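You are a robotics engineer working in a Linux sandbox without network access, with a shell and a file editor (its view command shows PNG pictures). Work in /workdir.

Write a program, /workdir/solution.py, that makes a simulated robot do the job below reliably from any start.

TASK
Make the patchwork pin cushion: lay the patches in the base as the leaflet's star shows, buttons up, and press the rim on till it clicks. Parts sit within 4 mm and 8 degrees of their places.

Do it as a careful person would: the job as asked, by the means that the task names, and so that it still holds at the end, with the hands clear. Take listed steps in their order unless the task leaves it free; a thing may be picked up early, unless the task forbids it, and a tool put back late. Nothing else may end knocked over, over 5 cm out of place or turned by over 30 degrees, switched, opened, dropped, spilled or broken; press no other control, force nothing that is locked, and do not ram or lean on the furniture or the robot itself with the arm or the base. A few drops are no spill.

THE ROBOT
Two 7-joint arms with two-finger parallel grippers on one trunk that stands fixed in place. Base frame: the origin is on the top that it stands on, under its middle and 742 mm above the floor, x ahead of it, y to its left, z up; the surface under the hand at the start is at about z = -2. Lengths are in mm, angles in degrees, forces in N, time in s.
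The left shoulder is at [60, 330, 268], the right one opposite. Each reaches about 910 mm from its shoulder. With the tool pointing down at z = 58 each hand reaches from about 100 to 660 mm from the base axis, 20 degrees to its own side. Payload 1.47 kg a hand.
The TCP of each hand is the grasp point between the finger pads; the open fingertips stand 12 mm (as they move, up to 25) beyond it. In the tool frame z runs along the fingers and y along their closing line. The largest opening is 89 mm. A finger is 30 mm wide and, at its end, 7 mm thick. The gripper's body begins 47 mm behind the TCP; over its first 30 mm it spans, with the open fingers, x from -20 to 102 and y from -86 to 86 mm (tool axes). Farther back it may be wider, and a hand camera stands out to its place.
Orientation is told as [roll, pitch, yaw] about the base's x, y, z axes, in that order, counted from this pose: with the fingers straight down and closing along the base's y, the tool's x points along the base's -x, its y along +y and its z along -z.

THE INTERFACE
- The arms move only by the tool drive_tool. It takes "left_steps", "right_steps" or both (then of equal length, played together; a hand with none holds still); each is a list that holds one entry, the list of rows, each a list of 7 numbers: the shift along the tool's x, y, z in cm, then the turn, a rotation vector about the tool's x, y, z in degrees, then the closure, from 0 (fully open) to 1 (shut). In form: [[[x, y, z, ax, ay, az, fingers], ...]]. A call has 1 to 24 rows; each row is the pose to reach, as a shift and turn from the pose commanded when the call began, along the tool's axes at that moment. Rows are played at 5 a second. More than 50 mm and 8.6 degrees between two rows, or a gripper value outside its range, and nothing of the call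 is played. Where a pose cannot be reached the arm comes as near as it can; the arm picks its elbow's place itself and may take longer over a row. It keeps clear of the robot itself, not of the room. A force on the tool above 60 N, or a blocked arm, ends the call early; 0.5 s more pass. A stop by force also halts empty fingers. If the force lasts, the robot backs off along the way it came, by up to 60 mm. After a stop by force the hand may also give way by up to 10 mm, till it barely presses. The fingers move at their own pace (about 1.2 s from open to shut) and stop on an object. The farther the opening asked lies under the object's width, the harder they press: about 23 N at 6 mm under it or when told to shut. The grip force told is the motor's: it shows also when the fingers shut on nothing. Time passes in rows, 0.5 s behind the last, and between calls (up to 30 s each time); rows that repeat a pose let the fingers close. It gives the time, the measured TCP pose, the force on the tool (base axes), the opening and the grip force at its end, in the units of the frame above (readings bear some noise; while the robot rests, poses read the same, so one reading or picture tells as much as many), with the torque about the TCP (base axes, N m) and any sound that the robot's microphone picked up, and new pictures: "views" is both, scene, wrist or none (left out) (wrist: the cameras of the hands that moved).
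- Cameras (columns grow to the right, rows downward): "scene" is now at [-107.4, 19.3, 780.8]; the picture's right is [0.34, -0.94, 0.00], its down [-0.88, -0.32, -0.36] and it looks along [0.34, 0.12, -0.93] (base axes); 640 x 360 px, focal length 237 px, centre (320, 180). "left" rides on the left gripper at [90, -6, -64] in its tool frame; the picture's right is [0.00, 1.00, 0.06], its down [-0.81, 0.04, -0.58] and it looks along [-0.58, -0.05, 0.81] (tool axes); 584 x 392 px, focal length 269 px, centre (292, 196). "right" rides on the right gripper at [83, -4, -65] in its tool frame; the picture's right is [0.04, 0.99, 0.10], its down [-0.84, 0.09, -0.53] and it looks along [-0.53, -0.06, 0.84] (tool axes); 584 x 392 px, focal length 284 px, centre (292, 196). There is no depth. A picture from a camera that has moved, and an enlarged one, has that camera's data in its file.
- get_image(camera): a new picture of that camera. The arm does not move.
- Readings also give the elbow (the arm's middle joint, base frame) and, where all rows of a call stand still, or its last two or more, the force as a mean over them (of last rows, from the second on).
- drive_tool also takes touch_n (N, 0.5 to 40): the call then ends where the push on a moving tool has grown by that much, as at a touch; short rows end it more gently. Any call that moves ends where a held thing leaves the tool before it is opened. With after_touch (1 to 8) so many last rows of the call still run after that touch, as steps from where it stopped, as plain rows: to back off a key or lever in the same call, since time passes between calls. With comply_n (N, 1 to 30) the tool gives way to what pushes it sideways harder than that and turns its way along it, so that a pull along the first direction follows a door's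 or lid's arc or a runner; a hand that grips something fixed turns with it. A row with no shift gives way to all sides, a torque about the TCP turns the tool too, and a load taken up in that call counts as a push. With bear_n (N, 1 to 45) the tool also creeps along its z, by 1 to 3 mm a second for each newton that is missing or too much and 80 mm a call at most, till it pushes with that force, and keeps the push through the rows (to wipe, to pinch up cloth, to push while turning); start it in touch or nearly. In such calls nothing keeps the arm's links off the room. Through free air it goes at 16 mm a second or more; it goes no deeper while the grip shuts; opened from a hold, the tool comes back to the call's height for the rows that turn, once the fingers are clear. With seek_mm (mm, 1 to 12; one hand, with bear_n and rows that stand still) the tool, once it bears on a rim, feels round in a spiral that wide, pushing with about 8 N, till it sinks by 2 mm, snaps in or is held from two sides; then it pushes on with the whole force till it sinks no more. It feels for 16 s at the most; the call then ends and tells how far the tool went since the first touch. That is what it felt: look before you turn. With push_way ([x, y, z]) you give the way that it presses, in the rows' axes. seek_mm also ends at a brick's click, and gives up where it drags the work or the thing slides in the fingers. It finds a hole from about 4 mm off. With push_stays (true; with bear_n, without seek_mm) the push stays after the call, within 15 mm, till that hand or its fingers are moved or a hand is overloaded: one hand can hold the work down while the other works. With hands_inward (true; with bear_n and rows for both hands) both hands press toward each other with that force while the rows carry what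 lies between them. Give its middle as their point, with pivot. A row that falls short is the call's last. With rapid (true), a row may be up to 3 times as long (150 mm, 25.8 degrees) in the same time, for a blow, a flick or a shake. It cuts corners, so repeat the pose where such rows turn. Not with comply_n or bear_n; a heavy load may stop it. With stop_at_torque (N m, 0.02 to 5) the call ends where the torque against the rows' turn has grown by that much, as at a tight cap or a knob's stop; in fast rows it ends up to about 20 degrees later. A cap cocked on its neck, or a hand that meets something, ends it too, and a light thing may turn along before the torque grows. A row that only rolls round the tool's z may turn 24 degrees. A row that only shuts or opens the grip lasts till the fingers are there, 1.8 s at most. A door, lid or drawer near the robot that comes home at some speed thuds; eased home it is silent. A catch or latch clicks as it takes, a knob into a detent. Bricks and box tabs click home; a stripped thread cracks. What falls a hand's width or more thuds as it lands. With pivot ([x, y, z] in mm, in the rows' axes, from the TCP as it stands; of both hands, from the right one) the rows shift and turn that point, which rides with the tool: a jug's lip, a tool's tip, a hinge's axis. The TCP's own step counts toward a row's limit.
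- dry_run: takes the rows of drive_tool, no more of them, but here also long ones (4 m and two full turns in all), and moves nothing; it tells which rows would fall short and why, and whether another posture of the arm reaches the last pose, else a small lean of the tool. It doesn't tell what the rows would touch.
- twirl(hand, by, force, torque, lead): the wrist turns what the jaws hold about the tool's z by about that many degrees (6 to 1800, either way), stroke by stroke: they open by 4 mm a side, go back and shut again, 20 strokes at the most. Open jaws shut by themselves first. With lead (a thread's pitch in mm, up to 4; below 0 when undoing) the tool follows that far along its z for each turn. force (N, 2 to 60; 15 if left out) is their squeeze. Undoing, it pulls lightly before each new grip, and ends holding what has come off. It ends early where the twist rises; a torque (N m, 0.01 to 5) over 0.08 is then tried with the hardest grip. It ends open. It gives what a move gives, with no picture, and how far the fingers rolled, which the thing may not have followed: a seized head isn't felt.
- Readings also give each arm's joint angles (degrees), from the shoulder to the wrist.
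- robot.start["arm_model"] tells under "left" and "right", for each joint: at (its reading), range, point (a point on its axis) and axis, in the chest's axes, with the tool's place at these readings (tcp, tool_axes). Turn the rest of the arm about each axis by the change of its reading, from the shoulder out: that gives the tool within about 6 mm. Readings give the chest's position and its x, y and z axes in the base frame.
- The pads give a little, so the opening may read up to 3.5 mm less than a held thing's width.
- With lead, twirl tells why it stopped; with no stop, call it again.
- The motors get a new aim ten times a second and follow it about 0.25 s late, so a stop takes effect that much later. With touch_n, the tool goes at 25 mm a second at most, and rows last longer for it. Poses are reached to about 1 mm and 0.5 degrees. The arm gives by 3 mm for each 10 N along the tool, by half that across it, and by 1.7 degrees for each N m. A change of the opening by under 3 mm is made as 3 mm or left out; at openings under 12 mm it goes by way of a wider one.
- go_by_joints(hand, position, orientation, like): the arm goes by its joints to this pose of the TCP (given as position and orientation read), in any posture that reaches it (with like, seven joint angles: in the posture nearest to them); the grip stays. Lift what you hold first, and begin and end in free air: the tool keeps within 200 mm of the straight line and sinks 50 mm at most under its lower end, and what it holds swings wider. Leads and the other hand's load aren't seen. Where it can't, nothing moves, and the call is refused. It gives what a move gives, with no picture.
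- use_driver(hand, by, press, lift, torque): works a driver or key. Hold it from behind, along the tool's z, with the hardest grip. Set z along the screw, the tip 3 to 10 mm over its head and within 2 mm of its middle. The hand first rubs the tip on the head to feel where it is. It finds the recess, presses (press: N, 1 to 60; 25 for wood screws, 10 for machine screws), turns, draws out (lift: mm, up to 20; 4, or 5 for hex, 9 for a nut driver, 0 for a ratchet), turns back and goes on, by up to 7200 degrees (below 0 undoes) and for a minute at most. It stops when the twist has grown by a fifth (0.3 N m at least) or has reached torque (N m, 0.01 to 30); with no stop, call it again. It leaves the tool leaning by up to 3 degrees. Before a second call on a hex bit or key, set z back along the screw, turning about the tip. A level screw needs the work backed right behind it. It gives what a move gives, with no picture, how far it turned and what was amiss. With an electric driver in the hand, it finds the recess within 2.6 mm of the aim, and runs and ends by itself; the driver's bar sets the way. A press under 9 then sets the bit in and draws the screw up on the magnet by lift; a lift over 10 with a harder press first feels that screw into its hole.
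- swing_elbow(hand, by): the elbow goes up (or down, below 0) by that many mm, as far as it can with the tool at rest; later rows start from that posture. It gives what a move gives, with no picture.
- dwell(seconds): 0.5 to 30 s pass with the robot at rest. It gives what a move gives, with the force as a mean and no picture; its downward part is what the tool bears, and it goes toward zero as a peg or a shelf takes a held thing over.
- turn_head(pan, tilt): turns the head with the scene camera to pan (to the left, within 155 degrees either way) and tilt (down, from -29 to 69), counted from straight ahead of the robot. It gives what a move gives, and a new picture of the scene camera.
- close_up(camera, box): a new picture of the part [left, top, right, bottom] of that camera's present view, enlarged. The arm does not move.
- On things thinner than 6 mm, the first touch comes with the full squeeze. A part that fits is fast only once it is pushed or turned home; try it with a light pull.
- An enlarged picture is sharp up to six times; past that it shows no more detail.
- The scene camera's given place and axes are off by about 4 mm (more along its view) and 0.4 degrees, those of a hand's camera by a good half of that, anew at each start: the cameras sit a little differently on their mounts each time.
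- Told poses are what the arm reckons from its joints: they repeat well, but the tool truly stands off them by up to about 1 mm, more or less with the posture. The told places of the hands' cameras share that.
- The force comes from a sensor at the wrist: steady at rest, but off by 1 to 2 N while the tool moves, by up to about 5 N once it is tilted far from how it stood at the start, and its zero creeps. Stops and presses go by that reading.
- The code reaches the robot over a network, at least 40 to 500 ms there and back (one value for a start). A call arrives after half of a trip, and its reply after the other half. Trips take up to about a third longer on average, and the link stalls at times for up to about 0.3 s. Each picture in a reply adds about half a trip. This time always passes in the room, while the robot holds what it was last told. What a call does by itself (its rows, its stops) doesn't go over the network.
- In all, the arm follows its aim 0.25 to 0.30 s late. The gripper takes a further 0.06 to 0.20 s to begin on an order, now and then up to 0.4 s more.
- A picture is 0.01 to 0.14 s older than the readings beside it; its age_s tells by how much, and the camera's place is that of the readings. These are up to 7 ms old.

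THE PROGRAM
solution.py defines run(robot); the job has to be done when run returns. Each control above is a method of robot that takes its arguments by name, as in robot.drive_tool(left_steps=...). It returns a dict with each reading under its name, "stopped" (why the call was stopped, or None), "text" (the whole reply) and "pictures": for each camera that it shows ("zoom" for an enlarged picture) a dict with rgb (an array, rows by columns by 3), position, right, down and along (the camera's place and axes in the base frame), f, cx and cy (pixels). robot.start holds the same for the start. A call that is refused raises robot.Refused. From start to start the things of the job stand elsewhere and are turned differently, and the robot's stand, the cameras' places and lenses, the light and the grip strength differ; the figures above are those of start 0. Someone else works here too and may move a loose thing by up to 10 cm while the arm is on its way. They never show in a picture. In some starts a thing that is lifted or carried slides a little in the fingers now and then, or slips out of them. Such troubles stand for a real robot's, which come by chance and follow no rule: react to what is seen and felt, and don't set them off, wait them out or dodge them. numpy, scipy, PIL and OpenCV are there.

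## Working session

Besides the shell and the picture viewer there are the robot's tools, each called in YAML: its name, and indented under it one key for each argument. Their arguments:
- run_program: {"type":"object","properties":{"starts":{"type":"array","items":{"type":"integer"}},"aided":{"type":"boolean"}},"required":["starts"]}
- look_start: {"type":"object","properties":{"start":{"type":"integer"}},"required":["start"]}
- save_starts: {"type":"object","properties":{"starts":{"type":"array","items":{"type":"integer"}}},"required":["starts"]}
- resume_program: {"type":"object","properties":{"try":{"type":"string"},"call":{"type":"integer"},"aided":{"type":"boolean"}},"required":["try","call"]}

Start 0 reads:
time: 0.0
left_position: [349.7, 442.6, 354.1]
left_orientation: [-0.1, -0.2, 0.1]
left_wrist_force: [0.0, 0.0, 0.0]
left_wrist_torque: [0.0, 0.0, 0.0]
left_opening: 88.7
left_grip_force: 0.2
left_joint angles: [-47.3, -34.6, 18.0, 125.5, 10.2, 87.7, 147.4]
left_elbow: [-12.8, 227.1, 537.8]
right_position: [462.1, 21.5, 254.1]
right_orientation: [0.0, -0.1, 0.0]
right_wrist_force: [0.0, 0.0, 0.0]
right_wrist_torque: [0.0, 0.0, 0.0]
right_opening: 88.7
right_grip_force: 0.1
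right_joint angles: [31.8, 11.6, 10.3, 98.5, -2.2, 70.1, -137.3]
right_elbow: [147.8, -264.0, 545.0]
chest position: [-0.0, 0.0, 268.0]
chest axes: [[1.0, -0.0003, 0.0], [0.0003, 1.0, 0.0], [0.0, 0.0, 1.0]]
head pan, tilt: [20.1, 69.0]
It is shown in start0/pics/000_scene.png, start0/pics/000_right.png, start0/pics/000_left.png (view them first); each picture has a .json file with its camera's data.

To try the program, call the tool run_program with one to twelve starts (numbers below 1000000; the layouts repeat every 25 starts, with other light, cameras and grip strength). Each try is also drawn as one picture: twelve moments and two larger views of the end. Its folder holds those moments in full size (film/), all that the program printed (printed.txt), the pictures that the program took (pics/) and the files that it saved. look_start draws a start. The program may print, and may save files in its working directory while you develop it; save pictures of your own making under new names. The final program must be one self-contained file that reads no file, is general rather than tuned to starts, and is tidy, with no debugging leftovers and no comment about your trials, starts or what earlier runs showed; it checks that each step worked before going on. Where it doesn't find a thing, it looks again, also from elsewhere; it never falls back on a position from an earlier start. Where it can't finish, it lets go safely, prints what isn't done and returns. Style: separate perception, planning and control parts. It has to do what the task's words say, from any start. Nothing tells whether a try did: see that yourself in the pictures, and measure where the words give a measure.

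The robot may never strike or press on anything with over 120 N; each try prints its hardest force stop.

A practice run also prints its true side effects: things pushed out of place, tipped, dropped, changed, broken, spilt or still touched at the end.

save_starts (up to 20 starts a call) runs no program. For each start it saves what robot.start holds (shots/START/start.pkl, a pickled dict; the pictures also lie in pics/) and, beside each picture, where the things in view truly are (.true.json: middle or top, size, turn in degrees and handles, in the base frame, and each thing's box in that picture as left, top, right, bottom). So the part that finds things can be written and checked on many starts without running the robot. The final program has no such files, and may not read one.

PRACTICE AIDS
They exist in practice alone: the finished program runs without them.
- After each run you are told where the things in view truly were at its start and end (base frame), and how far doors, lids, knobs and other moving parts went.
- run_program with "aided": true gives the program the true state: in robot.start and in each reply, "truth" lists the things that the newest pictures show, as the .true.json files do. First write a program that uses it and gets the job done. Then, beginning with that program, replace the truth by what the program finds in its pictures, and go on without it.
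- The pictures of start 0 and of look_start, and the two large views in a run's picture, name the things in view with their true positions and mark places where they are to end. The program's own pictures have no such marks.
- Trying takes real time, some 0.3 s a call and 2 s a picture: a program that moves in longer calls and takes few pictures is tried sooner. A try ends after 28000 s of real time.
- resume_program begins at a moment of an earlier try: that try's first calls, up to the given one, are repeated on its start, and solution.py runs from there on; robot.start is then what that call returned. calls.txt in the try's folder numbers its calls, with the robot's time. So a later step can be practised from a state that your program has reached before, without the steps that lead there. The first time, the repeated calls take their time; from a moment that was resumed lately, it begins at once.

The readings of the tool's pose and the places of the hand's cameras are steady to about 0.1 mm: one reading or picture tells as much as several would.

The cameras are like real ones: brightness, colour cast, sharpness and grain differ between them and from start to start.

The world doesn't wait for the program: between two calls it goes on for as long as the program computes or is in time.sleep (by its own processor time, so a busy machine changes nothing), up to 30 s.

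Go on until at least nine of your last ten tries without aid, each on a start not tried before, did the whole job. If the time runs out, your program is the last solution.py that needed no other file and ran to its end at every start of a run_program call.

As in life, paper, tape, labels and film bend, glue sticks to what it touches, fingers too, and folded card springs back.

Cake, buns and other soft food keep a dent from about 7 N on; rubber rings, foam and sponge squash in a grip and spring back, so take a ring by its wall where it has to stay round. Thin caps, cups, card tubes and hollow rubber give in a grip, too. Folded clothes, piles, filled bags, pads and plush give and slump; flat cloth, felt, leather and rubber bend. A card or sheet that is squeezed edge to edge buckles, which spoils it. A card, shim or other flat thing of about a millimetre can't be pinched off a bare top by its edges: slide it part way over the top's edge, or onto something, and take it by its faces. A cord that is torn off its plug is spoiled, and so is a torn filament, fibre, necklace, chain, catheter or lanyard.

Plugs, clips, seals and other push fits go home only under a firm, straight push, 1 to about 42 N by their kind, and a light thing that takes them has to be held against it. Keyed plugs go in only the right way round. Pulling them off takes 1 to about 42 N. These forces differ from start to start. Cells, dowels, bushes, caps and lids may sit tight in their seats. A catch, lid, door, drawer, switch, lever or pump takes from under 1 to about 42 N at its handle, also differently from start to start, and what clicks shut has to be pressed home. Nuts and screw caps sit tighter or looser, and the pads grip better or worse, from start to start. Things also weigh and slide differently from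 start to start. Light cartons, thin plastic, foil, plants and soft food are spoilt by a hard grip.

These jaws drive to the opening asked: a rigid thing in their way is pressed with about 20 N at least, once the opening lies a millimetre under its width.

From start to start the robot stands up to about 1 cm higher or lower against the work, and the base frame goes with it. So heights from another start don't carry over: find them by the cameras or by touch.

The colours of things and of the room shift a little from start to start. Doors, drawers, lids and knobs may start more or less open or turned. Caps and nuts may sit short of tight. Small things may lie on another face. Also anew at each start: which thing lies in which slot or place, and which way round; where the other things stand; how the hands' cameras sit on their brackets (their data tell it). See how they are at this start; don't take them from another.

```bash
cd /workdir; ls -laR . | head -50; cat start0/pics/*.json; nproc; free -g; python3 -c "import cv2, scipy, numpy; print(cv2.__version__, scipy.__version__, numpy.__version__)"
```

```text
.:
total 16
drwxr-xr-x  4 agent agent 4096 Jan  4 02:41 .
drwxr-xr-x 22 root  root  4096 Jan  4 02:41 ..
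drwxr-xr-x  2 agent agent 4096 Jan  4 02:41 pics
drwxr-xr-x  3 agent agent 4096 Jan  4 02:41 start0

./pics:
total 8
drwxr-xr-x 2 agent agent 4096 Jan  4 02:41 .
drwxr-xr-x 4 agent agent 4096 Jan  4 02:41 ..

./start0:
total 12
drwxr-xr-x 3 agent agent 4096 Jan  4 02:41 .
drwxr-xr-x 4 agent agent 4096 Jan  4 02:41 ..
drwxr-xr-x 2 agent agent 4096 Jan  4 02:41 pics

./start0/pics:
total 1172
drwxr-xr-x 2 agent agent   4096 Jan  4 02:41 .
drwxr-xr-x 3 agent agent   4096 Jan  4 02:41 ..
-rw-r--r-- 1 agent agent    195 Jan  1  1970 000_left.json
-rw-r--r-- 1 agent agent 398442 Jan  1  1970 000_left.png
-rw-r--r-- 1 agent agent    196 Jan  1  1970 000_right.json
-rw-r--r-- 1 agent agent 349382 Jan  1  1970 000_right.png
-rw-r--r-- 1 agent agent    195 Jan  1  1970 000_scene.json
-rw-r--r-- 1 agent agent 423412 Jan  1  1970 000_scene.png
{"position": [258.7, 437.1, 419.2], "right": [-0.0047, 0.998, -0.0628], "down": [0.8101, 0.0406, 0.5848], "along": [0.5863, -0.0481, -0.8087], "f": 268.9, "cx": 292.0, "cy": 196.0, "age_s": 0.04}{"position": [379.0, 17.4, 319.1], "right": [-0.0397, 0.9941, -0.1003], "down": [0.8426, 0.0872, 0.5315], "along": [0.5371, -0.0635, -0.8411], "f": 284.0, "cx": 292.0, "cy": 196.0, "age_s": 0.039}{"position": [-107.4, 19.3, 780.8], "right": [0.3437, -0.9391, 0.0], "down": [-0.8766, -0.3208, -0.3587], "along": [0.3369, 0.1233, -0.9334], "f": 237.2, "cx": 320.0, "cy": 180.0, "age_s": 0.028}2
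               total        used        free      shared  buff/cache   available
Mem:               3           0           3           0           0           3
Swap:              0           0           0
4.12.0 1.16.1 2.3.5
```

View /workdir/start0/pics/000_scene.png

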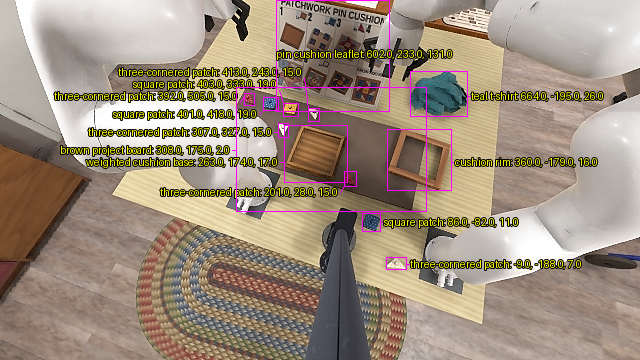

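View /workdir/start0/pics/000_right.png

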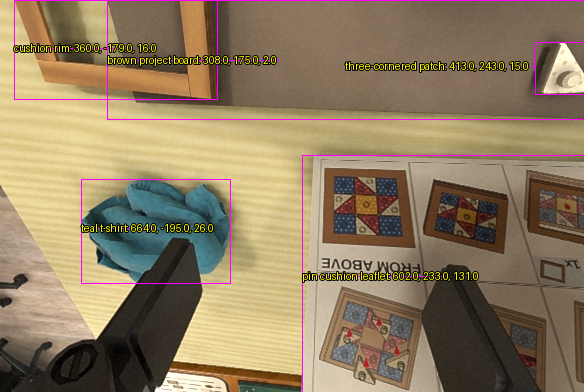

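View /workdir/start0/pics/000_left.png

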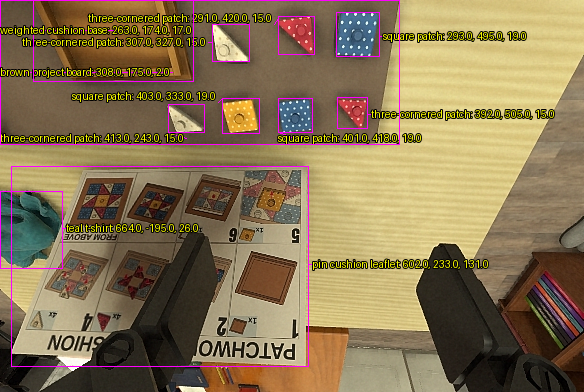

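save_starts:
  starts: [0,1,2,3,4,5,6,7,8,9,10,11,12]

```text
shots/0: start.pkl, pics/000_scene.true.json, pics/000_right.true.json, pics/000_left.true.json
shots/1: start.pkl, pics/000_scene.true.json, pics/000_right.true.json, pics/000_left.true.json
shots/2: start.pkl, pics/000_scene.true.json, pics/000_right.true.json, pics/000_left.true.json
shots/3: start.pkl, pics/000_scene.true.json, pics/000_right.true.json, pics/000_left.true.json
shots/4: start.pkl, pics/000_scene.true.json, pics/000_right.true.json, pics/000_left.true.json
shots/5: start.pkl, pics/000_scene.true.json, pics/000_right.true.json, pics/000_left.true.json
shots/6: start.pkl, pics/000_scene.true.json, pics/000_right.true.json, pics/000_left.true.json
shots/7: start.pkl, pics/000_scene.true.json, pics/000_right.true.json, pics/000_left.true.json
shots/8: start.pkl, pics/000_scene.true.json, pics/000_right.true.json, pics/000_left.true.json
shots/9: start.pkl, pics/000_scene.true.json, pics/000_right.true.json, pics/000_left.true.json
shots/10: start.pkl, pics/000_scene.true.json, pics/000_right.true.json, pics/000_left.true.json
shots/11: start.pkl, pics/000_scene.true.json, pics/000_right.true.json, pics/000_left.true.json
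shots/12: start.pkl, pics/000_scene.true.json, pics/000_right.true.json, pics/000_left.true.json
```

save_starts:
  starts: [13,14,15,16,17,18,19,20,21,22,23,24]

```text
shots/13: start.pkl, pics/000_scene.true.json, pics/000_right.true.json, pics/000_left.true.json
shots/14: start.pkl, pics/000_scene.true.json, pics/000_right.true.json, pics/000_left.true.json
shots/15: start.pkl, pics/000_scene.true.json, pics/000_right.true.json, pics/000_left.true.json
shots/16: start.pkl, pics/000_scene.true.json, pics/000_right.true.json, pics/000_left.true.json
shots/17: start.pkl, pics/000_scene.true.json, pics/000_right.true.json, pics/000_left.true.json
shots/18: start.pkl, pics/000_scene.true.json, pics/000_right.true.json, pics/000_left.true.json
shots/19: start.pkl, pics/000_scene.true.json, pics/000_right.true.json, pics/000_left.true.json
shots/20: start.pkl, pics/000_scene.true.json, pics/000_right.true.json, pics/000_left.true.json
shots/21: start.pkl, pics/000_scene.true.json, pics/000_right.true.json, pics/000_left.true.json
shots/22: start.pkl, pics/000_scene.true.json, pics/000_right.true.json, pics/000_left.true.json
shots/23: start.pkl, pics/000_scene.true.json, pics/000_right.true.json, pics/000_left.true.json
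shots/24: start.pkl, pics/000_scene.true.json, pics/000_right.true.json, pics/000_left.true.json
```

```bash
cd /workdir; ls -R shots/0; for f in shots/0/pics/*.true.json; do echo $f; cat $f; echo; done; python3 -c "
import pickle
d=pickle.load(open('shots/0/start.pkl','rb'))
for k,v in d.items():
    if k!='pictures': print(k,':',v)
print({k:list(v.keys()) for k,v in d['pictures'].items()})
"
```

```text
shots/0:
pics
start.pkl

shots/0/pics:
000_left.json
000_left.png
000_left.true.json
000_right.json
000_right.png
000_right.true.json
000_scene.json
000_scene.png
000_scene.true.json
shots/0/pics/000_left.true.json
{"time_s": 0.0, "things": [{"name": "square patch", "centre": [403.0, 333.0, 19.0], "size": [47.0, 47.0, 26.0], "yaw": -82.0, "tilt": 0, "foot_top_z": [4.0, 35.0], "box": [222, 98, 259, 133]}, {"name": "square patch", "centre": [401.0, 418.0, 19.0], "size": [47.0, 47.0, 26.0], "yaw": -83.0, "tilt": 0, "foot_top_z": [4.0, 35.0], "box": [278, 98, 312, 132]}, {"name": "square patch", "centre": [86.0, -82.0, 11.0], "size": [47.0, 47.0, 26.0], "yaw": -93.0, "tilt": 0, "foot_top_z": [-4.0, 27.0]}, {"name": "square patch", "centre": [293.0, 495.0, 19.0], "size": [47.0, 47.0, 26.0], "yaw": -91.0, "tilt": 0, "foot_top_z": [4.0, 35.0], "box": [336, 12, 379, 56]}, {"name": "three-cornered patch", "centre": [201.0, 28.0, 15.0], "size": [42.0, 42.0, 26.0], "yaw": -86.0, "tilt": 0, "foot_top_z": [-2.0, 32.0]}, {"name": "three-cornered patch", "centre": [392.0, 505.0, 15.0], "size": [42.0, 42.0, 26.0], "yaw": -91.0, "tilt": 0, "foot_top_z": [-2.0, 32.0], "box": [337, 97, 367, 128]}, {"name": "three-cornered patch", "centre": [291.0, 420.0, 15.0], "size": [42.0, 42.0, 26.0], "yaw": -83.0, "tilt": 0, "foot_top_z": [-2.0, 32.0], "box": [278, 16, 314, 54]}, {"name": "three-cornered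 patch", "centre": [-9.0, -188.0, 7.0], "size": [42.0, 42.0, 26.0], "yaw": 148.0, "tilt": 0, "foot_top_z": [-10.0, 24.0]}, {"name": "three-cornered patch", "centre": [307.0, 327.0, 15.0], "size": [42.0, 42.0, 26.0], "yaw": 90.0, "tilt": 0, "foot_top_z": [-2.0, 32.0], "box": [212, 24, 249, 61]}, {"name": "three-cornered patch", "centre": [413.0, 243.0, 15.0], "size": [42.0, 42.0, 26.0], "yaw": 96.0, "tilt": 0, "foot_top_z": [-2.0, 32.0], "box": [168, 104, 204, 132]}, {"name": "cushion rim", "centre": [360.0, -179.0, 16.0], "size": [181.0, 181.0, 20.0], "yaw": -92.0, "tilt": 0, "foot_top_z": [6.0, 26.0]}, {"name": "pin cushion leaflet", "centre": [602.0, 233.0, 131.0], "size": [420.0, 193.0, 265.0], "yaw": -87.0, "tilt": 0, "foot_top_z": [-2.0, 264.0], "box": [11, 166, 308, 366]}, {"name": "brown project board", "centre": [308.0, 175.0, 2.0], "size": [740.0, 300.0, 8.0], "yaw": -88.0, "tilt": 0, "foot_top_z": [-2.0, 6.0], "box": [0, 0, 399, 144]}, {"name": "weighted cushion base", "centre": [263.0, 174.0, 17.0], "size": [181.0, 181.0, 22.0], "yaw": -88.0, "tilt": 0, "foot_top_z": [6.0, 28.0], "box": [33, 0, 193, 81]}, {"name": "teal t-shirt", "centre": [664.0, -195.0, 26.0], "corners": [[782.0, -239.0, 6.0], [665.0, -95.0, 36.0], [571.0, -120.0, 11.0], [651.0, -306.0, 9.0]], "top_z": 71.0, "own_corners": [[600.0, -179.0, 0.0], [632.0, -265.0, 0.0], [663.0, -291.0, -1.0], [617.0, -114.0, -1.0]], "lies_open": 0.2, "neck": [764.0, -213.0, 0.0], "box": [0, 191, 62, 268]}]}
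shots/0/pics/000_right.true.json
{"time_s": 0.0, "things": [{"name": "square patch", "centre": [403.0, 333.0, 19.0], "size": [47.0, 47.0, 26.0], "yaw": -82.0, "tilt": 0, "foot_top_z": [4.0, 35.0]}, {"name": "square patch", "centre": [401.0, 418.0, 19.0], "size": [47.0, 47.0, 26.0], "yaw": -83.0, "tilt": 0, "foot_top_z": [4.0, 35.0]}, {"name": "square patch", "centre": [86.0, -82.0, 11.0], "size": [47.0, 47.0, 26.0], "yaw": -93.0, "tilt": 0, "foot_top_z": [-4.0, 27.0]}, {"name": "square patch", "centre": [293.0, 495.0, 19.0], "size": [47.0, 47.0, 26.0], "yaw": -91.0, "tilt": 0, "foot_top_z": [4.0, 35.0]}, {"name": "three-cornered patch", "centre": [201.0, 28.0, 15.0], "size": [42.0, 42.0, 26.0], "yaw": -86.0, "tilt": 0, "foot_top_z": [-2.0, 32.0]}, {"name": "three-cornered patch", "centre": [392.0, 505.0, 15.0], "size": [42.0, 42.0, 26.0], "yaw": -91.0, "tilt": 0, "foot_top_z": [-2.0, 32.0]}, {"name": "three-cornered patch", "centre": [291.0, 420.0, 15.0], "size": [42.0, 42.0, 26.0], "yaw": -83.0, "tilt": 0, "foot_top_z": [-2.0, 32.0]}, {"name": "three-cornered patch", "centre": [-9.0, -188.0, 7.0], "size": [42.0, 42.0, 26.0], "yaw": 148.0, "tilt": 0, "foot_top_z": [-10.0, 24.0]}, {"name": "three-cornered patch", "centre": [307.0, 327.0, 15.0], "size": [42.0, 42.0, 26.0], "yaw": 90.0, "tilt": 0, "foot_top_z": [-2.0, 32.0]}, {"name": "three-cornered patch", "centre": [413.0, 243.0, 15.0], "size": [42.0, 42.0, 26.0], "yaw": 96.0, "tilt": 0, "foot_top_z": [-2.0, 32.0], "box": [535, 42, 584, 94]}, {"name": "cushion rim", "centre": [360.0, -179.0, 16.0], "size": [181.0, 181.0, 20.0], "yaw": -92.0, "tilt": 0, "foot_top_z": [6.0, 26.0], "box": [14, 0, 217, 99]}, {"name": "pin cushion leaflet", "centre": [602.0, 233.0, 131.0], "size": [420.0, 193.0, 265.0], "yaw": -87.0, "tilt":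 0, "foot_top_z": [-2.0, 264.0], "box": [302, 155, 584, 392]}, {"name": "brown project board", "centre": [308.0, 175.0, 2.0], "size": [740.0, 300.0, 8.0], "yaw": -88.0, "tilt": 0, "foot_top_z": [-2.0, 6.0], "box": [107, 0, 584, 119]}, {"name": "weighted cushion base", "centre": [263.0, 174.0, 17.0], "size": [181.0, 181.0, 22.0], "yaw": -88.0, "tilt": 0, "foot_top_z": [6.0, 28.0]}, {"name": "teal t-shirt", "centre": [664.0, -195.0, 26.0], "corners": [[782.0, -239.0, 6.0], [665.0, -95.0, 36.0], [571.0, -120.0, 11.0], [651.0, -306.0, 9.0]], "top_z": 71.0, "own_corners": [[600.0, -179.0, 0.0], [632.0, -265.0, 0.0], [663.0, -291.0, -1.0], [617.0, -114.0, -1.0]], "lies_open": 0.2, "neck": [764.0, -213.0, 0.0], "box": [81, 179, 230, 283]}]}
shots/0/pics/000_scene.true.json
{"time_s": 0.0, "things": [{"name": "square patch", "centre": [403.0, 333.0, 19.0], "size": [47.0, 47.0, 26.0], "yaw": -82.0, "tilt": 0, "foot_top_z": [4.0, 35.0], "box": [283, 103, 298, 116]}, {"name": "square patch", "centre": [401.0, 418.0, 19.0], "size": [47.0, 47.0, 26.0], "yaw": -83.0, "tilt": 0, "foot_top_z": [4.0, 35.0], "box": [263, 97, 278, 110]}, {"name": "square patch", "centre": [86.0, -82.0, 11.0], "size": [47.0, 47.0, 26.0], "yaw": -93.0, "tilt": 0, "foot_top_z": [-4.0, 27.0], "box": [362, 213, 380, 231]}, {"name": "square patch", "centre": [293.0, 495.0, 19.0], "size": [47.0, 47.0, 26.0], "yaw": -91.0, "tilt": 0, "foot_top_z": [4.0, 35.0]}, {"name": "three-cornered patch", "centre": [201.0, 28.0, 15.0], "size": [42.0, 42.0, 26.0], "yaw": -86.0, "tilt": 0, "foot_top_z": [-2.0, 32.0], "box": [344, 171, 356, 186]}, {"name": "three-cornered patch", "centre": [392.0, 505.0, 15.0], "size": [42.0, 42.0, 26.0], "yaw": -91.0, "tilt": 0, "foot_top_z": [-2.0, 32.0], "box": [244, 93, 254, 105]}, {"name":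 "three-cornered patch", "centre": [291.0, 420.0, 15.0], "size": [42.0, 42.0, 26.0], "yaw": -83.0, "tilt": 0, "foot_top_z": [-2.0, 32.0]}, {"name": "three-cornered patch", "centre": [-9.0, -188.0, 7.0], "size": [42.0, 42.0, 26.0], "yaw": 148.0, "tilt": 0, "foot_top_z": [-10.0, 24.0], "box": [386, 257, 406, 269]}, {"name": "three-cornered patch", "centre": [307.0, 327.0, 15.0], "size": [42.0, 42.0, 26.0], "yaw": 90.0, "tilt": 0, "foot_top_z": [-2.0, 32.0], "box": [278, 123, 288, 137]}, {"name": "three-cornered patch", "centre": [413.0, 243.0, 15.0], "size": [42.0, 42.0, 26.0], "yaw": 96.0, "tilt": 0, "foot_top_z": [-2.0, 32.0], "box": [308, 108, 319, 121]}, {"name": "cushion rim", "centre": [360.0, -179.0, 16.0], "size": [181.0, 181.0, 20.0], "yaw": -92.0, "tilt": 0, "foot_top_z": [6.0, 26.0], "box": [387, 129, 451, 190]}, {"name": "pin cushion leaflet", "centre": [602.0, 233.0, 131.0], "size": [420.0, 193.0, 265.0], "yaw": -87.0, "tilt": 0, "foot_top_z": [-2.0, 264.0], "box": [276, 0, 389, 111]}, {"name": "brown project board", "centre": [308.0, 175.0, 2.0], "size": [740.0, 300.0, 8.0], "yaw": -88.0, "tilt": 0, "foot_top_z": [-2.0, 6.0], "box": [236, 87, 426, 211]}, {"name": "weighted cushion base", "centre": [263.0, 174.0, 17.0], "size": [181.0, 181.0, 22.0], "yaw": -88.0, "tilt": 0, "foot_top_z": [6.0, 28.0], "box": [284, 125, 347, 182]}, {"name": "teal t-shirt", "centre": [664.0, -195.0, 26.0], "corners": [[782.0, -239.0, 6.0], [665.0, -95.0, 36.0], [571.0, -120.0, 11.0], [651.0, -306.0, 9.0]], "top_z": 71.0, "own_corners": [[600.0, -179.0, 0.0], [632.0, -265.0, 0.0], [663.0, -291.0, -1.0], [617.0, -114.0, -1.0]], "lies_open": 0.2, "neck": [764.0, -213.0, 0.0], "box": [410, 71, 467, 116]}]}
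stopped : None
text : time: 0.0
left_position: [349.7, 442.6, 354.1]
left_orientation: [-0.1, -0.2, 0.1]
left_wrist_force: [0.0, 0.0, 0.0]
left_wrist_torque: [0.0, 0.0, 0.0]
left_opening: 88.7
left_grip_force: 0.2
left_joint angles: [-47.3, -34.6, 18.0, 125.5, 10.2, 87.7, 147.4]
left_elbow: [-12.8, 227.1, 537.8]
right_position: [462.1, 21.5, 254.1]
right_orientation: [0.0, -0.1, 0.0]
right_wrist_force: [0.0, 0.0, 0.0]
right_wrist_torque: [0.0, 0.0, 0.0]
right_opening: 88.7
right_grip_force: 0.1
right_joint angles: [31.8, 11.6, 10.3, 98.5, -2.2, 70.1, -137.3]
right_elbow: [147.8, -264.0, 545.0]
chest position: [-0.0, 0.0, 268.0]
chest axes: [[1.0, -0.0003, 0.0], [0.0003, 1.0, 0.0], [0.0, 0.0, 1.0]]
head pan, tilt: [20.1, 69.0]
time : 0.0
left_position : [349.7, 442.6, 354.1]
left_orientation : [-0.1, -0.2, 0.1]
left_wrist_force : [0.0, 0.0, 0.0]
left_wrist_torque : [0.0, 0.0, 0.0]
left_opening : 88.7
left_grip_force : 0.2
left_joint angles : [-47.3, -34.6, 18.0, 125.5, 10.2, 87.7, 147.4]
left_elbow : [-12.8, 227.1, 537.8]
right_position : [462.1, 21.5, 254.1]
right_orientation : [0.0, -0.1, 0.0]
right_wrist_force : [0.0, 0.0, 0.0]
right_wrist_torque : [0.0, 0.0, 0.0]
right_opening : 88.7
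right_grip_force : 0.1
right_joint angles : [31.8, 11.6, 10.3, 98.5, -2.2, 70.1, -137.3]
right_elbow : [147.8, -264.0, 545.0]
chest position : [-0.0, 0.0, 268.0]
chest axes : [[1.0, -0.0003, 0.0], [0.0003, 1.0, 0.0], [0.0, 0.0, 1.0]]
head pan, tilt : [20.1, 69.0]
arm_model : {'left': {'at': [-47.3, -34.56, 18.02, 125.47, 10.25, 87.69, 147.37], 'range': [[-175.0, 175.0], [-116.0, 118.0], [-175.0, 175.0], [-3.0, 181.0], [-175.0, 175.0], [-95.0, 178.0], [-175.0, 175.0]], 'point': [[60.0, 330.0, 0.0], [60.0, 330.0, 0.0], [-52.7, 207.9, 241.3], [-12.9, 227.1, 269.7], [284.9, 402.1, 332.7], [284.9, 402.1, 332.7], [349.2, 443.0, 235.8]], 'axis': [[0.0, 0.0, -1.0], [-0.7349, 0.6782, 0.0], [0.3847, 0.4169, -0.8235], [-0.5261, 0.8321, 0.1755], [-0.8409, -0.5398, 0.0386], [-0.5403, 0.8415, -0.0023], [-0.0027, 0.001, 1.0]], 'slides': [False, False, False, False, False, False, False], 'tcp': [349.6, 442.9, 86.0], 'tool_axes': [[-1.0, -0.0012, -0.0027], [-0.0012, 1.0, -0.001], [0.0027, -0.001, -1.0]]}, 'right': {'at': [31.84, 11.6, 10.33, 98.46, -2.22, 70.08, -137.29], 'range': [[-175.0, 175.0], [-116.0, 118.0], [-175.0, 175.0], [-3.0, 181.0], [-175.0, 175.0], [-95.0, 178.0], [-175.0, 175.0]], 'point': [[60.0, -330.0, 0.0], [60.0, -330.0, 0.0], [110.1, -298.9, 287.1], [148.1, -264.2, 276.7], [406.1, -30.1, 233.1], [406.1, -30.1, 233.1], [462.1, 21.5, 136.2]], 'axis': [[0.0, 0.0, 1.0], [-0.5276, 0.8495, 0.0], [0.1708, 0.1061, 0.9796], [-0.6682, 0.7431, 0.036], [0.6911, 0.6379, -0.3398], [-0.6784, 0.7347, -0.0004], [0.0009, 0.0004, -1.0]], 'slides': [False, False, False, False, False, False, False], 'tcp': [462.2, 21.6, -13.6], 'tool_axes': [[-1.0, -0.0002, -0.0009], [-0.0002, 1.0, 0.0004], [0.0009, 0.0004, -1.0]]}}
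{'scene': ['position', 'right', 'down', 'along', 'f', 'cx', 'cy', 'age_s', 'rgb'], 'right': ['position', 'right', 'down', 'along', 'f', 'cx', 'cy', 'age_s', 'rgb'], 'left': ['position', 'right', 'down', 'along', 'f', 'cx', 'cy', 'age_s', 'rgb']}
```

```bash
cd /workdir; mkdir -p dev; cat > dev/lay.py <<'E'
import json,glob,pickle
import numpy as np, cv2
for s in range(25):
    th={}
    for c in ['scene','left','right']:
        for t in json.load(open(f'shots/{s}/pics/000_{c}.true.json'))['things']:
            th[(t['name'],tuple(t.get('centre',t.get('top',[]))))]=t
    d=pickle.load(open(f'shots/{s}/start.pkl','rb'))
    print('START',s,d['left_position'],d['right_position'],d['head pan, tilt'], {k:(v['rgb'].shape,v['f']) for k,v in d['pictures'].items()})
    for k,t in th.items():
        print('   ',t['name'],t.get('centre'),t.get('size'),t.get('yaw'),t.get('tilt'))
E
python3 dev/lay.py > dev/lay.txt; head -120 dev/lay.txt
python3 -c "
import pickle,cv2,numpy as np
for g in range(0,25,9):
    ims=[pickle.load(open(f'shots/{s}/start.pkl','rb'))['pictures']['scene']['rgb'] for s in range(g,min(25,g+9))]
    while len(ims)<9: ims.append(ims[0]*0)
    im=np.vstack([np.hstack(ims[i:i+3]) for i in (0,3,6)])
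    cv2.imwrite(f'dev/scenes{g}.png',im[:,:,::-1])
"
```

```text
START 0 [349.7, 442.6, 354.1] [462.1, 21.5, 254.1] [20.1, 69.0] {'scene': ((360, 640, 3), 237.2), 'right': ((392, 584, 3), 284.0), 'left': ((392, 584, 3), 268.9)}
    square patch [403.0, 333.0, 19.0] [47.0, 47.0, 26.0] -82.0 0
    square patch [401.0, 418.0, 19.0] [47.0, 47.0, 26.0] -83.0 0
    square patch [86.0, -82.0, 11.0] [47.0, 47.0, 26.0] -93.0 0
    square patch [293.0, 495.0, 19.0] [47.0, 47.0, 26.0] -91.0 0
    three-cornered patch [201.0, 28.0, 15.0] [42.0, 42.0, 26.0] -86.0 0
    three-cornered patch [392.0, 505.0, 15.0] [42.0, 42.0, 26.0] -91.0 0
    three-cornered patch [291.0, 420.0, 15.0] [42.0, 42.0, 26.0] -83.0 0
    three-cornered patch [-9.0, -188.0, 7.0] [42.0, 42.0, 26.0] 148.0 0
    three-cornered patch [307.0, 327.0, 15.0] [42.0, 42.0, 26.0] 90.0 0
    three-cornered patch [413.0, 243.0, 15.0] [42.0, 42.0, 26.0] 96.0 0
    cushion rim [360.0, -179.0, 16.0] [181.0, 181.0, 20.0] -92.0 0
    pin cushion leaflet [602.0, 233.0, 131.0] [420.0, 193.0, 265.0] -87.0 0
    brown project board [308.0, 175.0, 2.0] [740.0, 300.0, 8.0] -88.0 0
    weighted cushion base [263.0, 174.0, 17.0] [181.0, 181.0, 22.0] -88.0 0
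    teal t-shirt [664.0, -195.0, 26.0] None None None
START 1 [462.3, 24.7, 258.8] [389.7, -508.9, 307.7] [-25.0, 60.5] {'scene': ((360, 640, 3), 231.6), 'right': ((392, 584, 3), 243.9), 'left': ((392, 584, 3), 294.2)}
    square patch [456.0, 30.0, 13.0] [47.0, 47.0, 26.0] -73.0 0
    square patch [224.0, 155.0, 13.0] [47.0, 47.0, 26.0] -83.0 0
    square patch [440.0, 114.0, 13.0] [47.0, 47.0, 26.0] -74.0 0
    square patch [322.0, 173.0, 13.0] [47.0, 47.0, 26.0] -82.0 0
    three-cornered patch [234.0, 81.0, 9.0] [42.0, 42.0, 26.0] -75.0 0
    three-cornered patch [303.0, -303.0, 9.0] [42.0, 42.0, 26.0] -77.0 0
    three-cornered patch [419.0, 198.0, 9.0] [42.0, 42.0, 26.0] -82.0 0
    three-cornered patch [332.0, 99.0, 9.0] [42.0, 42.0, 26.0] -74.0 0
    three-cornered patch [257.0, -11.0, 9.0] [42.0, 42.0, 26.0] 97.0 0
    three-cornered patch [328.0, -396.0, 9.0] [42.0, 42.0, 26.0] 104.0 0
    three-cornered patch [362.0, 9.0, 9.0] [42.0, 42.0, 26.0] 99.0 0
    three-cornered patch [479.0, -57.0, 9.0] [42.0, 42.0, 26.0] 105.0 0
    cushion rim [520.0, -388.0, 10.0] [181.0, 181.0, 20.0] -70.0 0
    pin cushion leaflet [660.0, 19.0, 125.0] [420.0, 193.0, 265.0] -72.0 0
    brown project board [386.0, -140.0, -3.0] [740.0, 300.0, 8.0] -79.0 0
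    weighted cushion base [342.0, -149.0, 12.0] [181.0, 181.0, 22.0] -79.0 0
START 2 [412.9, 209.0, 313.0] [427.5, -178.2, 249.1] [2.7, 53.7] {'scene': ((360, 640, 3), 285.4), 'right': ((392, 584, 3), 258.6), 'left': ((392, 584, 3), 281.2)}
    square patch [469.0, 128.0, 14.0] [47.0, 47.0, 26.0] -43.0 0
    square patch [584.0, -333.0, 14.0] [47.0, 47.0, 26.0] 74.0 0
    square patch [400.0, -212.0, 14.0] [47.0, 47.0, 26.0] 83.0 0
    square patch [864.0, 228.0, 6.0] [47.0, 47.0, 26.0] -107.0 0
    square patch [487.0, -312.0, 14.0] [47.0, 47.0, 26.0] 75.0 0
    three-cornered patch [604.0, -261.0, 10.0] [42.0, 42.0, 26.0] 82.0 0
    three-cornered patch [687.0, 120.0, 10.0] [42.0, 42.0, 26.0] 80.0 0
    three-cornered patch [258.0, -273.0, 2.0] [42.0, 42.0, 26.0] 41.0 0
    three-cornered patch [506.0, -240.0, 10.0] [42.0, 42.0, 26.0] 83.0 0
    three-cornered patch [617.0, -167.0, 10.0] [42.0, 42.0, 26.0] -106.0 0
    three-cornered patch [927.0, 301.0, 2.0] [42.0, 42.0, 26.0] -23.0 0
    three-cornered patch [513.0, -146.0, 10.0] [42.0, 42.0, 26.0] -104.0 0
    three-cornered patch [430.0, -39.0, 10.0] [42.0, 42.0, 26.0] -98.0 0
    cushion rim [515.0, 272.0, 11.0] [181.0, 181.0, 20.0] -107.0 0
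    pin cushion leaflet [249.0, -12.0, 126.0] [420.0, 193.0, 265.0] 82.0 0
    brown project board [548.0, 2.0, -2.0] [740.0, 300.0, 8.0] 78.0 0
START 3 [402.5, 228.3, 334.0] [460.0, -50.2, 248.2] [3.2, 67.9] {'scene': ((360, 640, 3), 215.7), 'right': ((392, 584, 3), 270.8), 'left': ((392, 584, 3), 274.4)}
    square patch [478.0, 212.0, 17.0] [47.0, 47.0, 26.0] -90.0 0
    square patch [290.0, 396.0, 17.0] [47.0, 47.0, 26.0] -100.0 0
    square patch [486.0, 296.0, 17.0] [47.0, 47.0, 26.0] -91.0 0
    square patch [70.0, -204.0, 9.0] [47.0, 47.0, 26.0] -11.0 0
    square patch [390.0, 387.0, 17.0] [47.0, 47.0, 26.0] -99.0 0
    three-cornered patch [279.0, 323.0, 13.0] [42.0, 42.0, 26.0] -92.0 0
    three-cornered patch [237.0, -65.0, 13.0] [42.0, 42.0, 26.0] -94.0 0
    three-cornered patch [489.0, 383.0, 13.0] [42.0, 42.0, 26.0] -99.0 0
    three-cornered patch [378.0, 313.0, 13.0] [42.0, 42.0, 26.0] -91.0 0
    three-cornered patch [276.0, 228.0, 13.0] [42.0, 42.0, 26.0] 80.0 0
    three-cornered patch [-36.0, -216.0, 5.0] [42.0, 42.0, 26.0] -56.0 0
    three-cornered patch [381.0, 218.0, 13.0] [42.0, 42.0, 26.0] 82.0 0
    three-cornered patch [475.0, 121.0, 13.0] [42.0, 42.0, 26.0] 88.0 0
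    cushion rim [398.0, -276.0, 14.0] [181.0, 181.0, 20.0] 11.0 0
    brown project board [363.0, 68.0, 0.0] [740.0, 300.0, 8.0] -96.0 0
    weighted cushion base [318.0, 72.0, 15.0] [181.0, 181.0, 22.0] -96.0 0
START 4 [439.2, 302.9, 281.1] [378.0, -101.3, 304.0] [1.0, 62.0] {'scene': ((360, 640, 3), 215.3), 'right': ((392, 584, 3), 250.1), 'left': ((392, 584, 3), 287.5)}
    square patch [412.0, 234.0, 13.0] [47.0, 47.0, 26.0] -74.0 0
    square patch [180.0, 359.0, 13.0] [47.0, 47.0, 26.0] -84.0 0
    square patch [396.0, 317.0, 13.0] [47.0, 47.0, 26.0] -75.0 0
    square patch [151.0, -221.0, 5.0] [47.0, 47.0, 26.0] -132.0 0
    square patch [279.0, 377.0, 13.0] [47.0, 47.0, 26.0] -83.0 0
    three-cornered patch [190.0, 285.0, 9.0] [42.0, 42.0, 26.0] -76.0 0
    three-cornered patch [258.0, -99.0, 9.0] [42.0, 42.0, 26.0] -78.0 0
    three-cornered patch [375.0, 402.0, 9.0] [42.0, 42.0, 26.0] -83.0 0
    three-cornered patch [288.0, 303.0, 9.0] [42.0, 42.0, 26.0] -75.0 0
    three-cornered patch [213.0, 193.0, 9.0] [42.0, 42.0, 26.0] 96.0 0
    three-cornered patch [192.0, -341.0, 1.0] [42.0, 42.0, 26.0] -140.0 0
    three-cornered patch [318.0, 213.0, 9.0] [42.0, 42.0, 26.0] 98.0 0
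    three-cornered patch [435.0, 146.0, 9.0] [42.0, 42.0, 26.0] 104.0 0
    cushion rim [483.0, -205.0, 10.0] [181.0, 181.0, 20.0] 37.0 0
    pin cushion leaflet [620.0, 186.0, 125.0] [420.0, 193.0, 265.0] -84.0 0
    weighted cushion base [297.0, 55.0, 11.0] [181.0, 181.0, 22.0] -80.0 0
START 5 [473.7, 390.4, 271.9] [387.9, -46.6, 313.8] [17.2, 64.6] {'scene': ((360, 640, 3), 289.9), 'right': ((392, 584, 3), 272.7), 'left': ((392, 584, 3), 261.0)}
    square patch [491.0, 289.0, 20.0] [47.0, 47.0, 26.0] -92.0 0
    square patch [310.0, 480.0, 20.0] [47.0, 47.0, 26.0] -102.0 0
    square patch [502.0, 373.0, 20.0] [47.0, 47.0, 26.0] -93.0 0
    square patch [109.0, -218.0, 12.0] [47.0, 47.0, 26.0] -105.0 0
    square patch [409.0, 466.0, 20.0] [47.0, 47.0, 26.0] -101.0 0
    three-cornered patch [296.0, 406.0, 16.0] [42.0, 42.0, 26.0] -94.0 0
    three-cornered patch [242.0, 20.0, 16.0] [42.0, 42.0, 26.0] -96.0 0
    three-cornered patch [508.0, 460.0, 16.0] [42.0, 42.0, 26.0] -101.0 0
    three-cornered patch [395.0, 393.0, 16.0] [42.0, 42.0, 26.0] -93.0 0
    three-cornered patch [290.0, 312.0, 16.0] [42.0, 42.0, 26.0] 78.0 0
    three-cornered patch [134.0, -82.0, 8.0] [42.0, 42.0, 26.0] 11.0 0
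    three-cornered patch [229.0, 395.0, 8.0] [42.0, 42.0, 26.0] -56.0 0
    three-cornered patch [486.0, 199.0, 16.0] [42.0, 42.0, 26.0] 86.0 0
    cushion rim [429.0, -140.0, 17.0] [181.0, 181.0, 20.0] 65.0 0
    pin cushion leaflet [673.0, 196.0, 132.0] [420.0, 193.0, 265.0] -94.0 0
    weighted cushion base [327.0, 155.0, 18.0] [181.0, 181.0, 22.0] -98.0 0
START 6 [363.0, 146.2, 328.9] [420.9, -192.1, 312.1] [6.3, 51.1] {'scene': ((360, 640, 3), 251.3), 'right': ((392, 584, 3), 268.7), 'left': ((392, 584, 3), 278.6)}
    square patch [388.0, -101.0, 15.0] [47.0, 47.0, 26.0] 82.0 0
    square patch [545.0, -312.0, 15.0] [47.0, 47.0, 26.0] 72.0 0
    square patch [367.0, -183.0, 15.0] [47.0, 47.0, 26.0] 81.0 0
    square patch [919.0, 184.0, 7.0] [47.0, 47.0, 26.0] 160.0 0
    square patch [448.0, -287.0, 15.0] [47.0, 47.0, 26.0] 73.0 0
    three-cornered patch [568.0, -240.0, 11.0] [42.0, 42.0, 26.0] 80.0 0
    three-cornered patch [668.0, 136.0, 11.0] [42.0, 42.0, 26.0] 78.0 0
    three-cornered patch [350.0, -268.0, 11.0] [42.0, 42.0, 26.0] 73.0 0
    three-cornered patch [471.0, -215.0, 11.0] [42.0, 42.0, 26.0] 81.0 0
    three-cornered patch [585.0, -148.0, 11.0] [42.0, 42.0, 26.0] -108.0 0
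    three-cornered patch [853.0, 323.0, 3.0] [42.0, 42.0, 26.0] 2.0 0
    three-cornered patch [482.0, -121.0, 11.0] [42.0, 42.0, 26.0] -106.0 0
    three-cornered patch [404.0, -11.0, 11.0] [42.0, 42.0, 26.0] -100.0 0
    cushion rim [519.0, 305.0, 12.0] [181.0, 181.0, 20.0] 77.0 0
    pin cushion leaflet [225.0, 4.0, 127.0] [420.0, 193.0, 265.0] 77.0 0
    brown project board [524.0, 24.0, -1.0] [740.0, 300.0, 8.0] 76.0 0
START 7 [401.9, 228.9, 310.2] [445.6, -123.8, 273.1] [3.8, 49.9] {'scene': ((360, 640, 3), 215.1), 'right': ((392, 584, 3), 268.8), 'left': ((392, 584, 3), 270.6)}
    square patch [407.0, -120.0, 19.0] [47.0, 47.0, 26.0] 90.0 0
```

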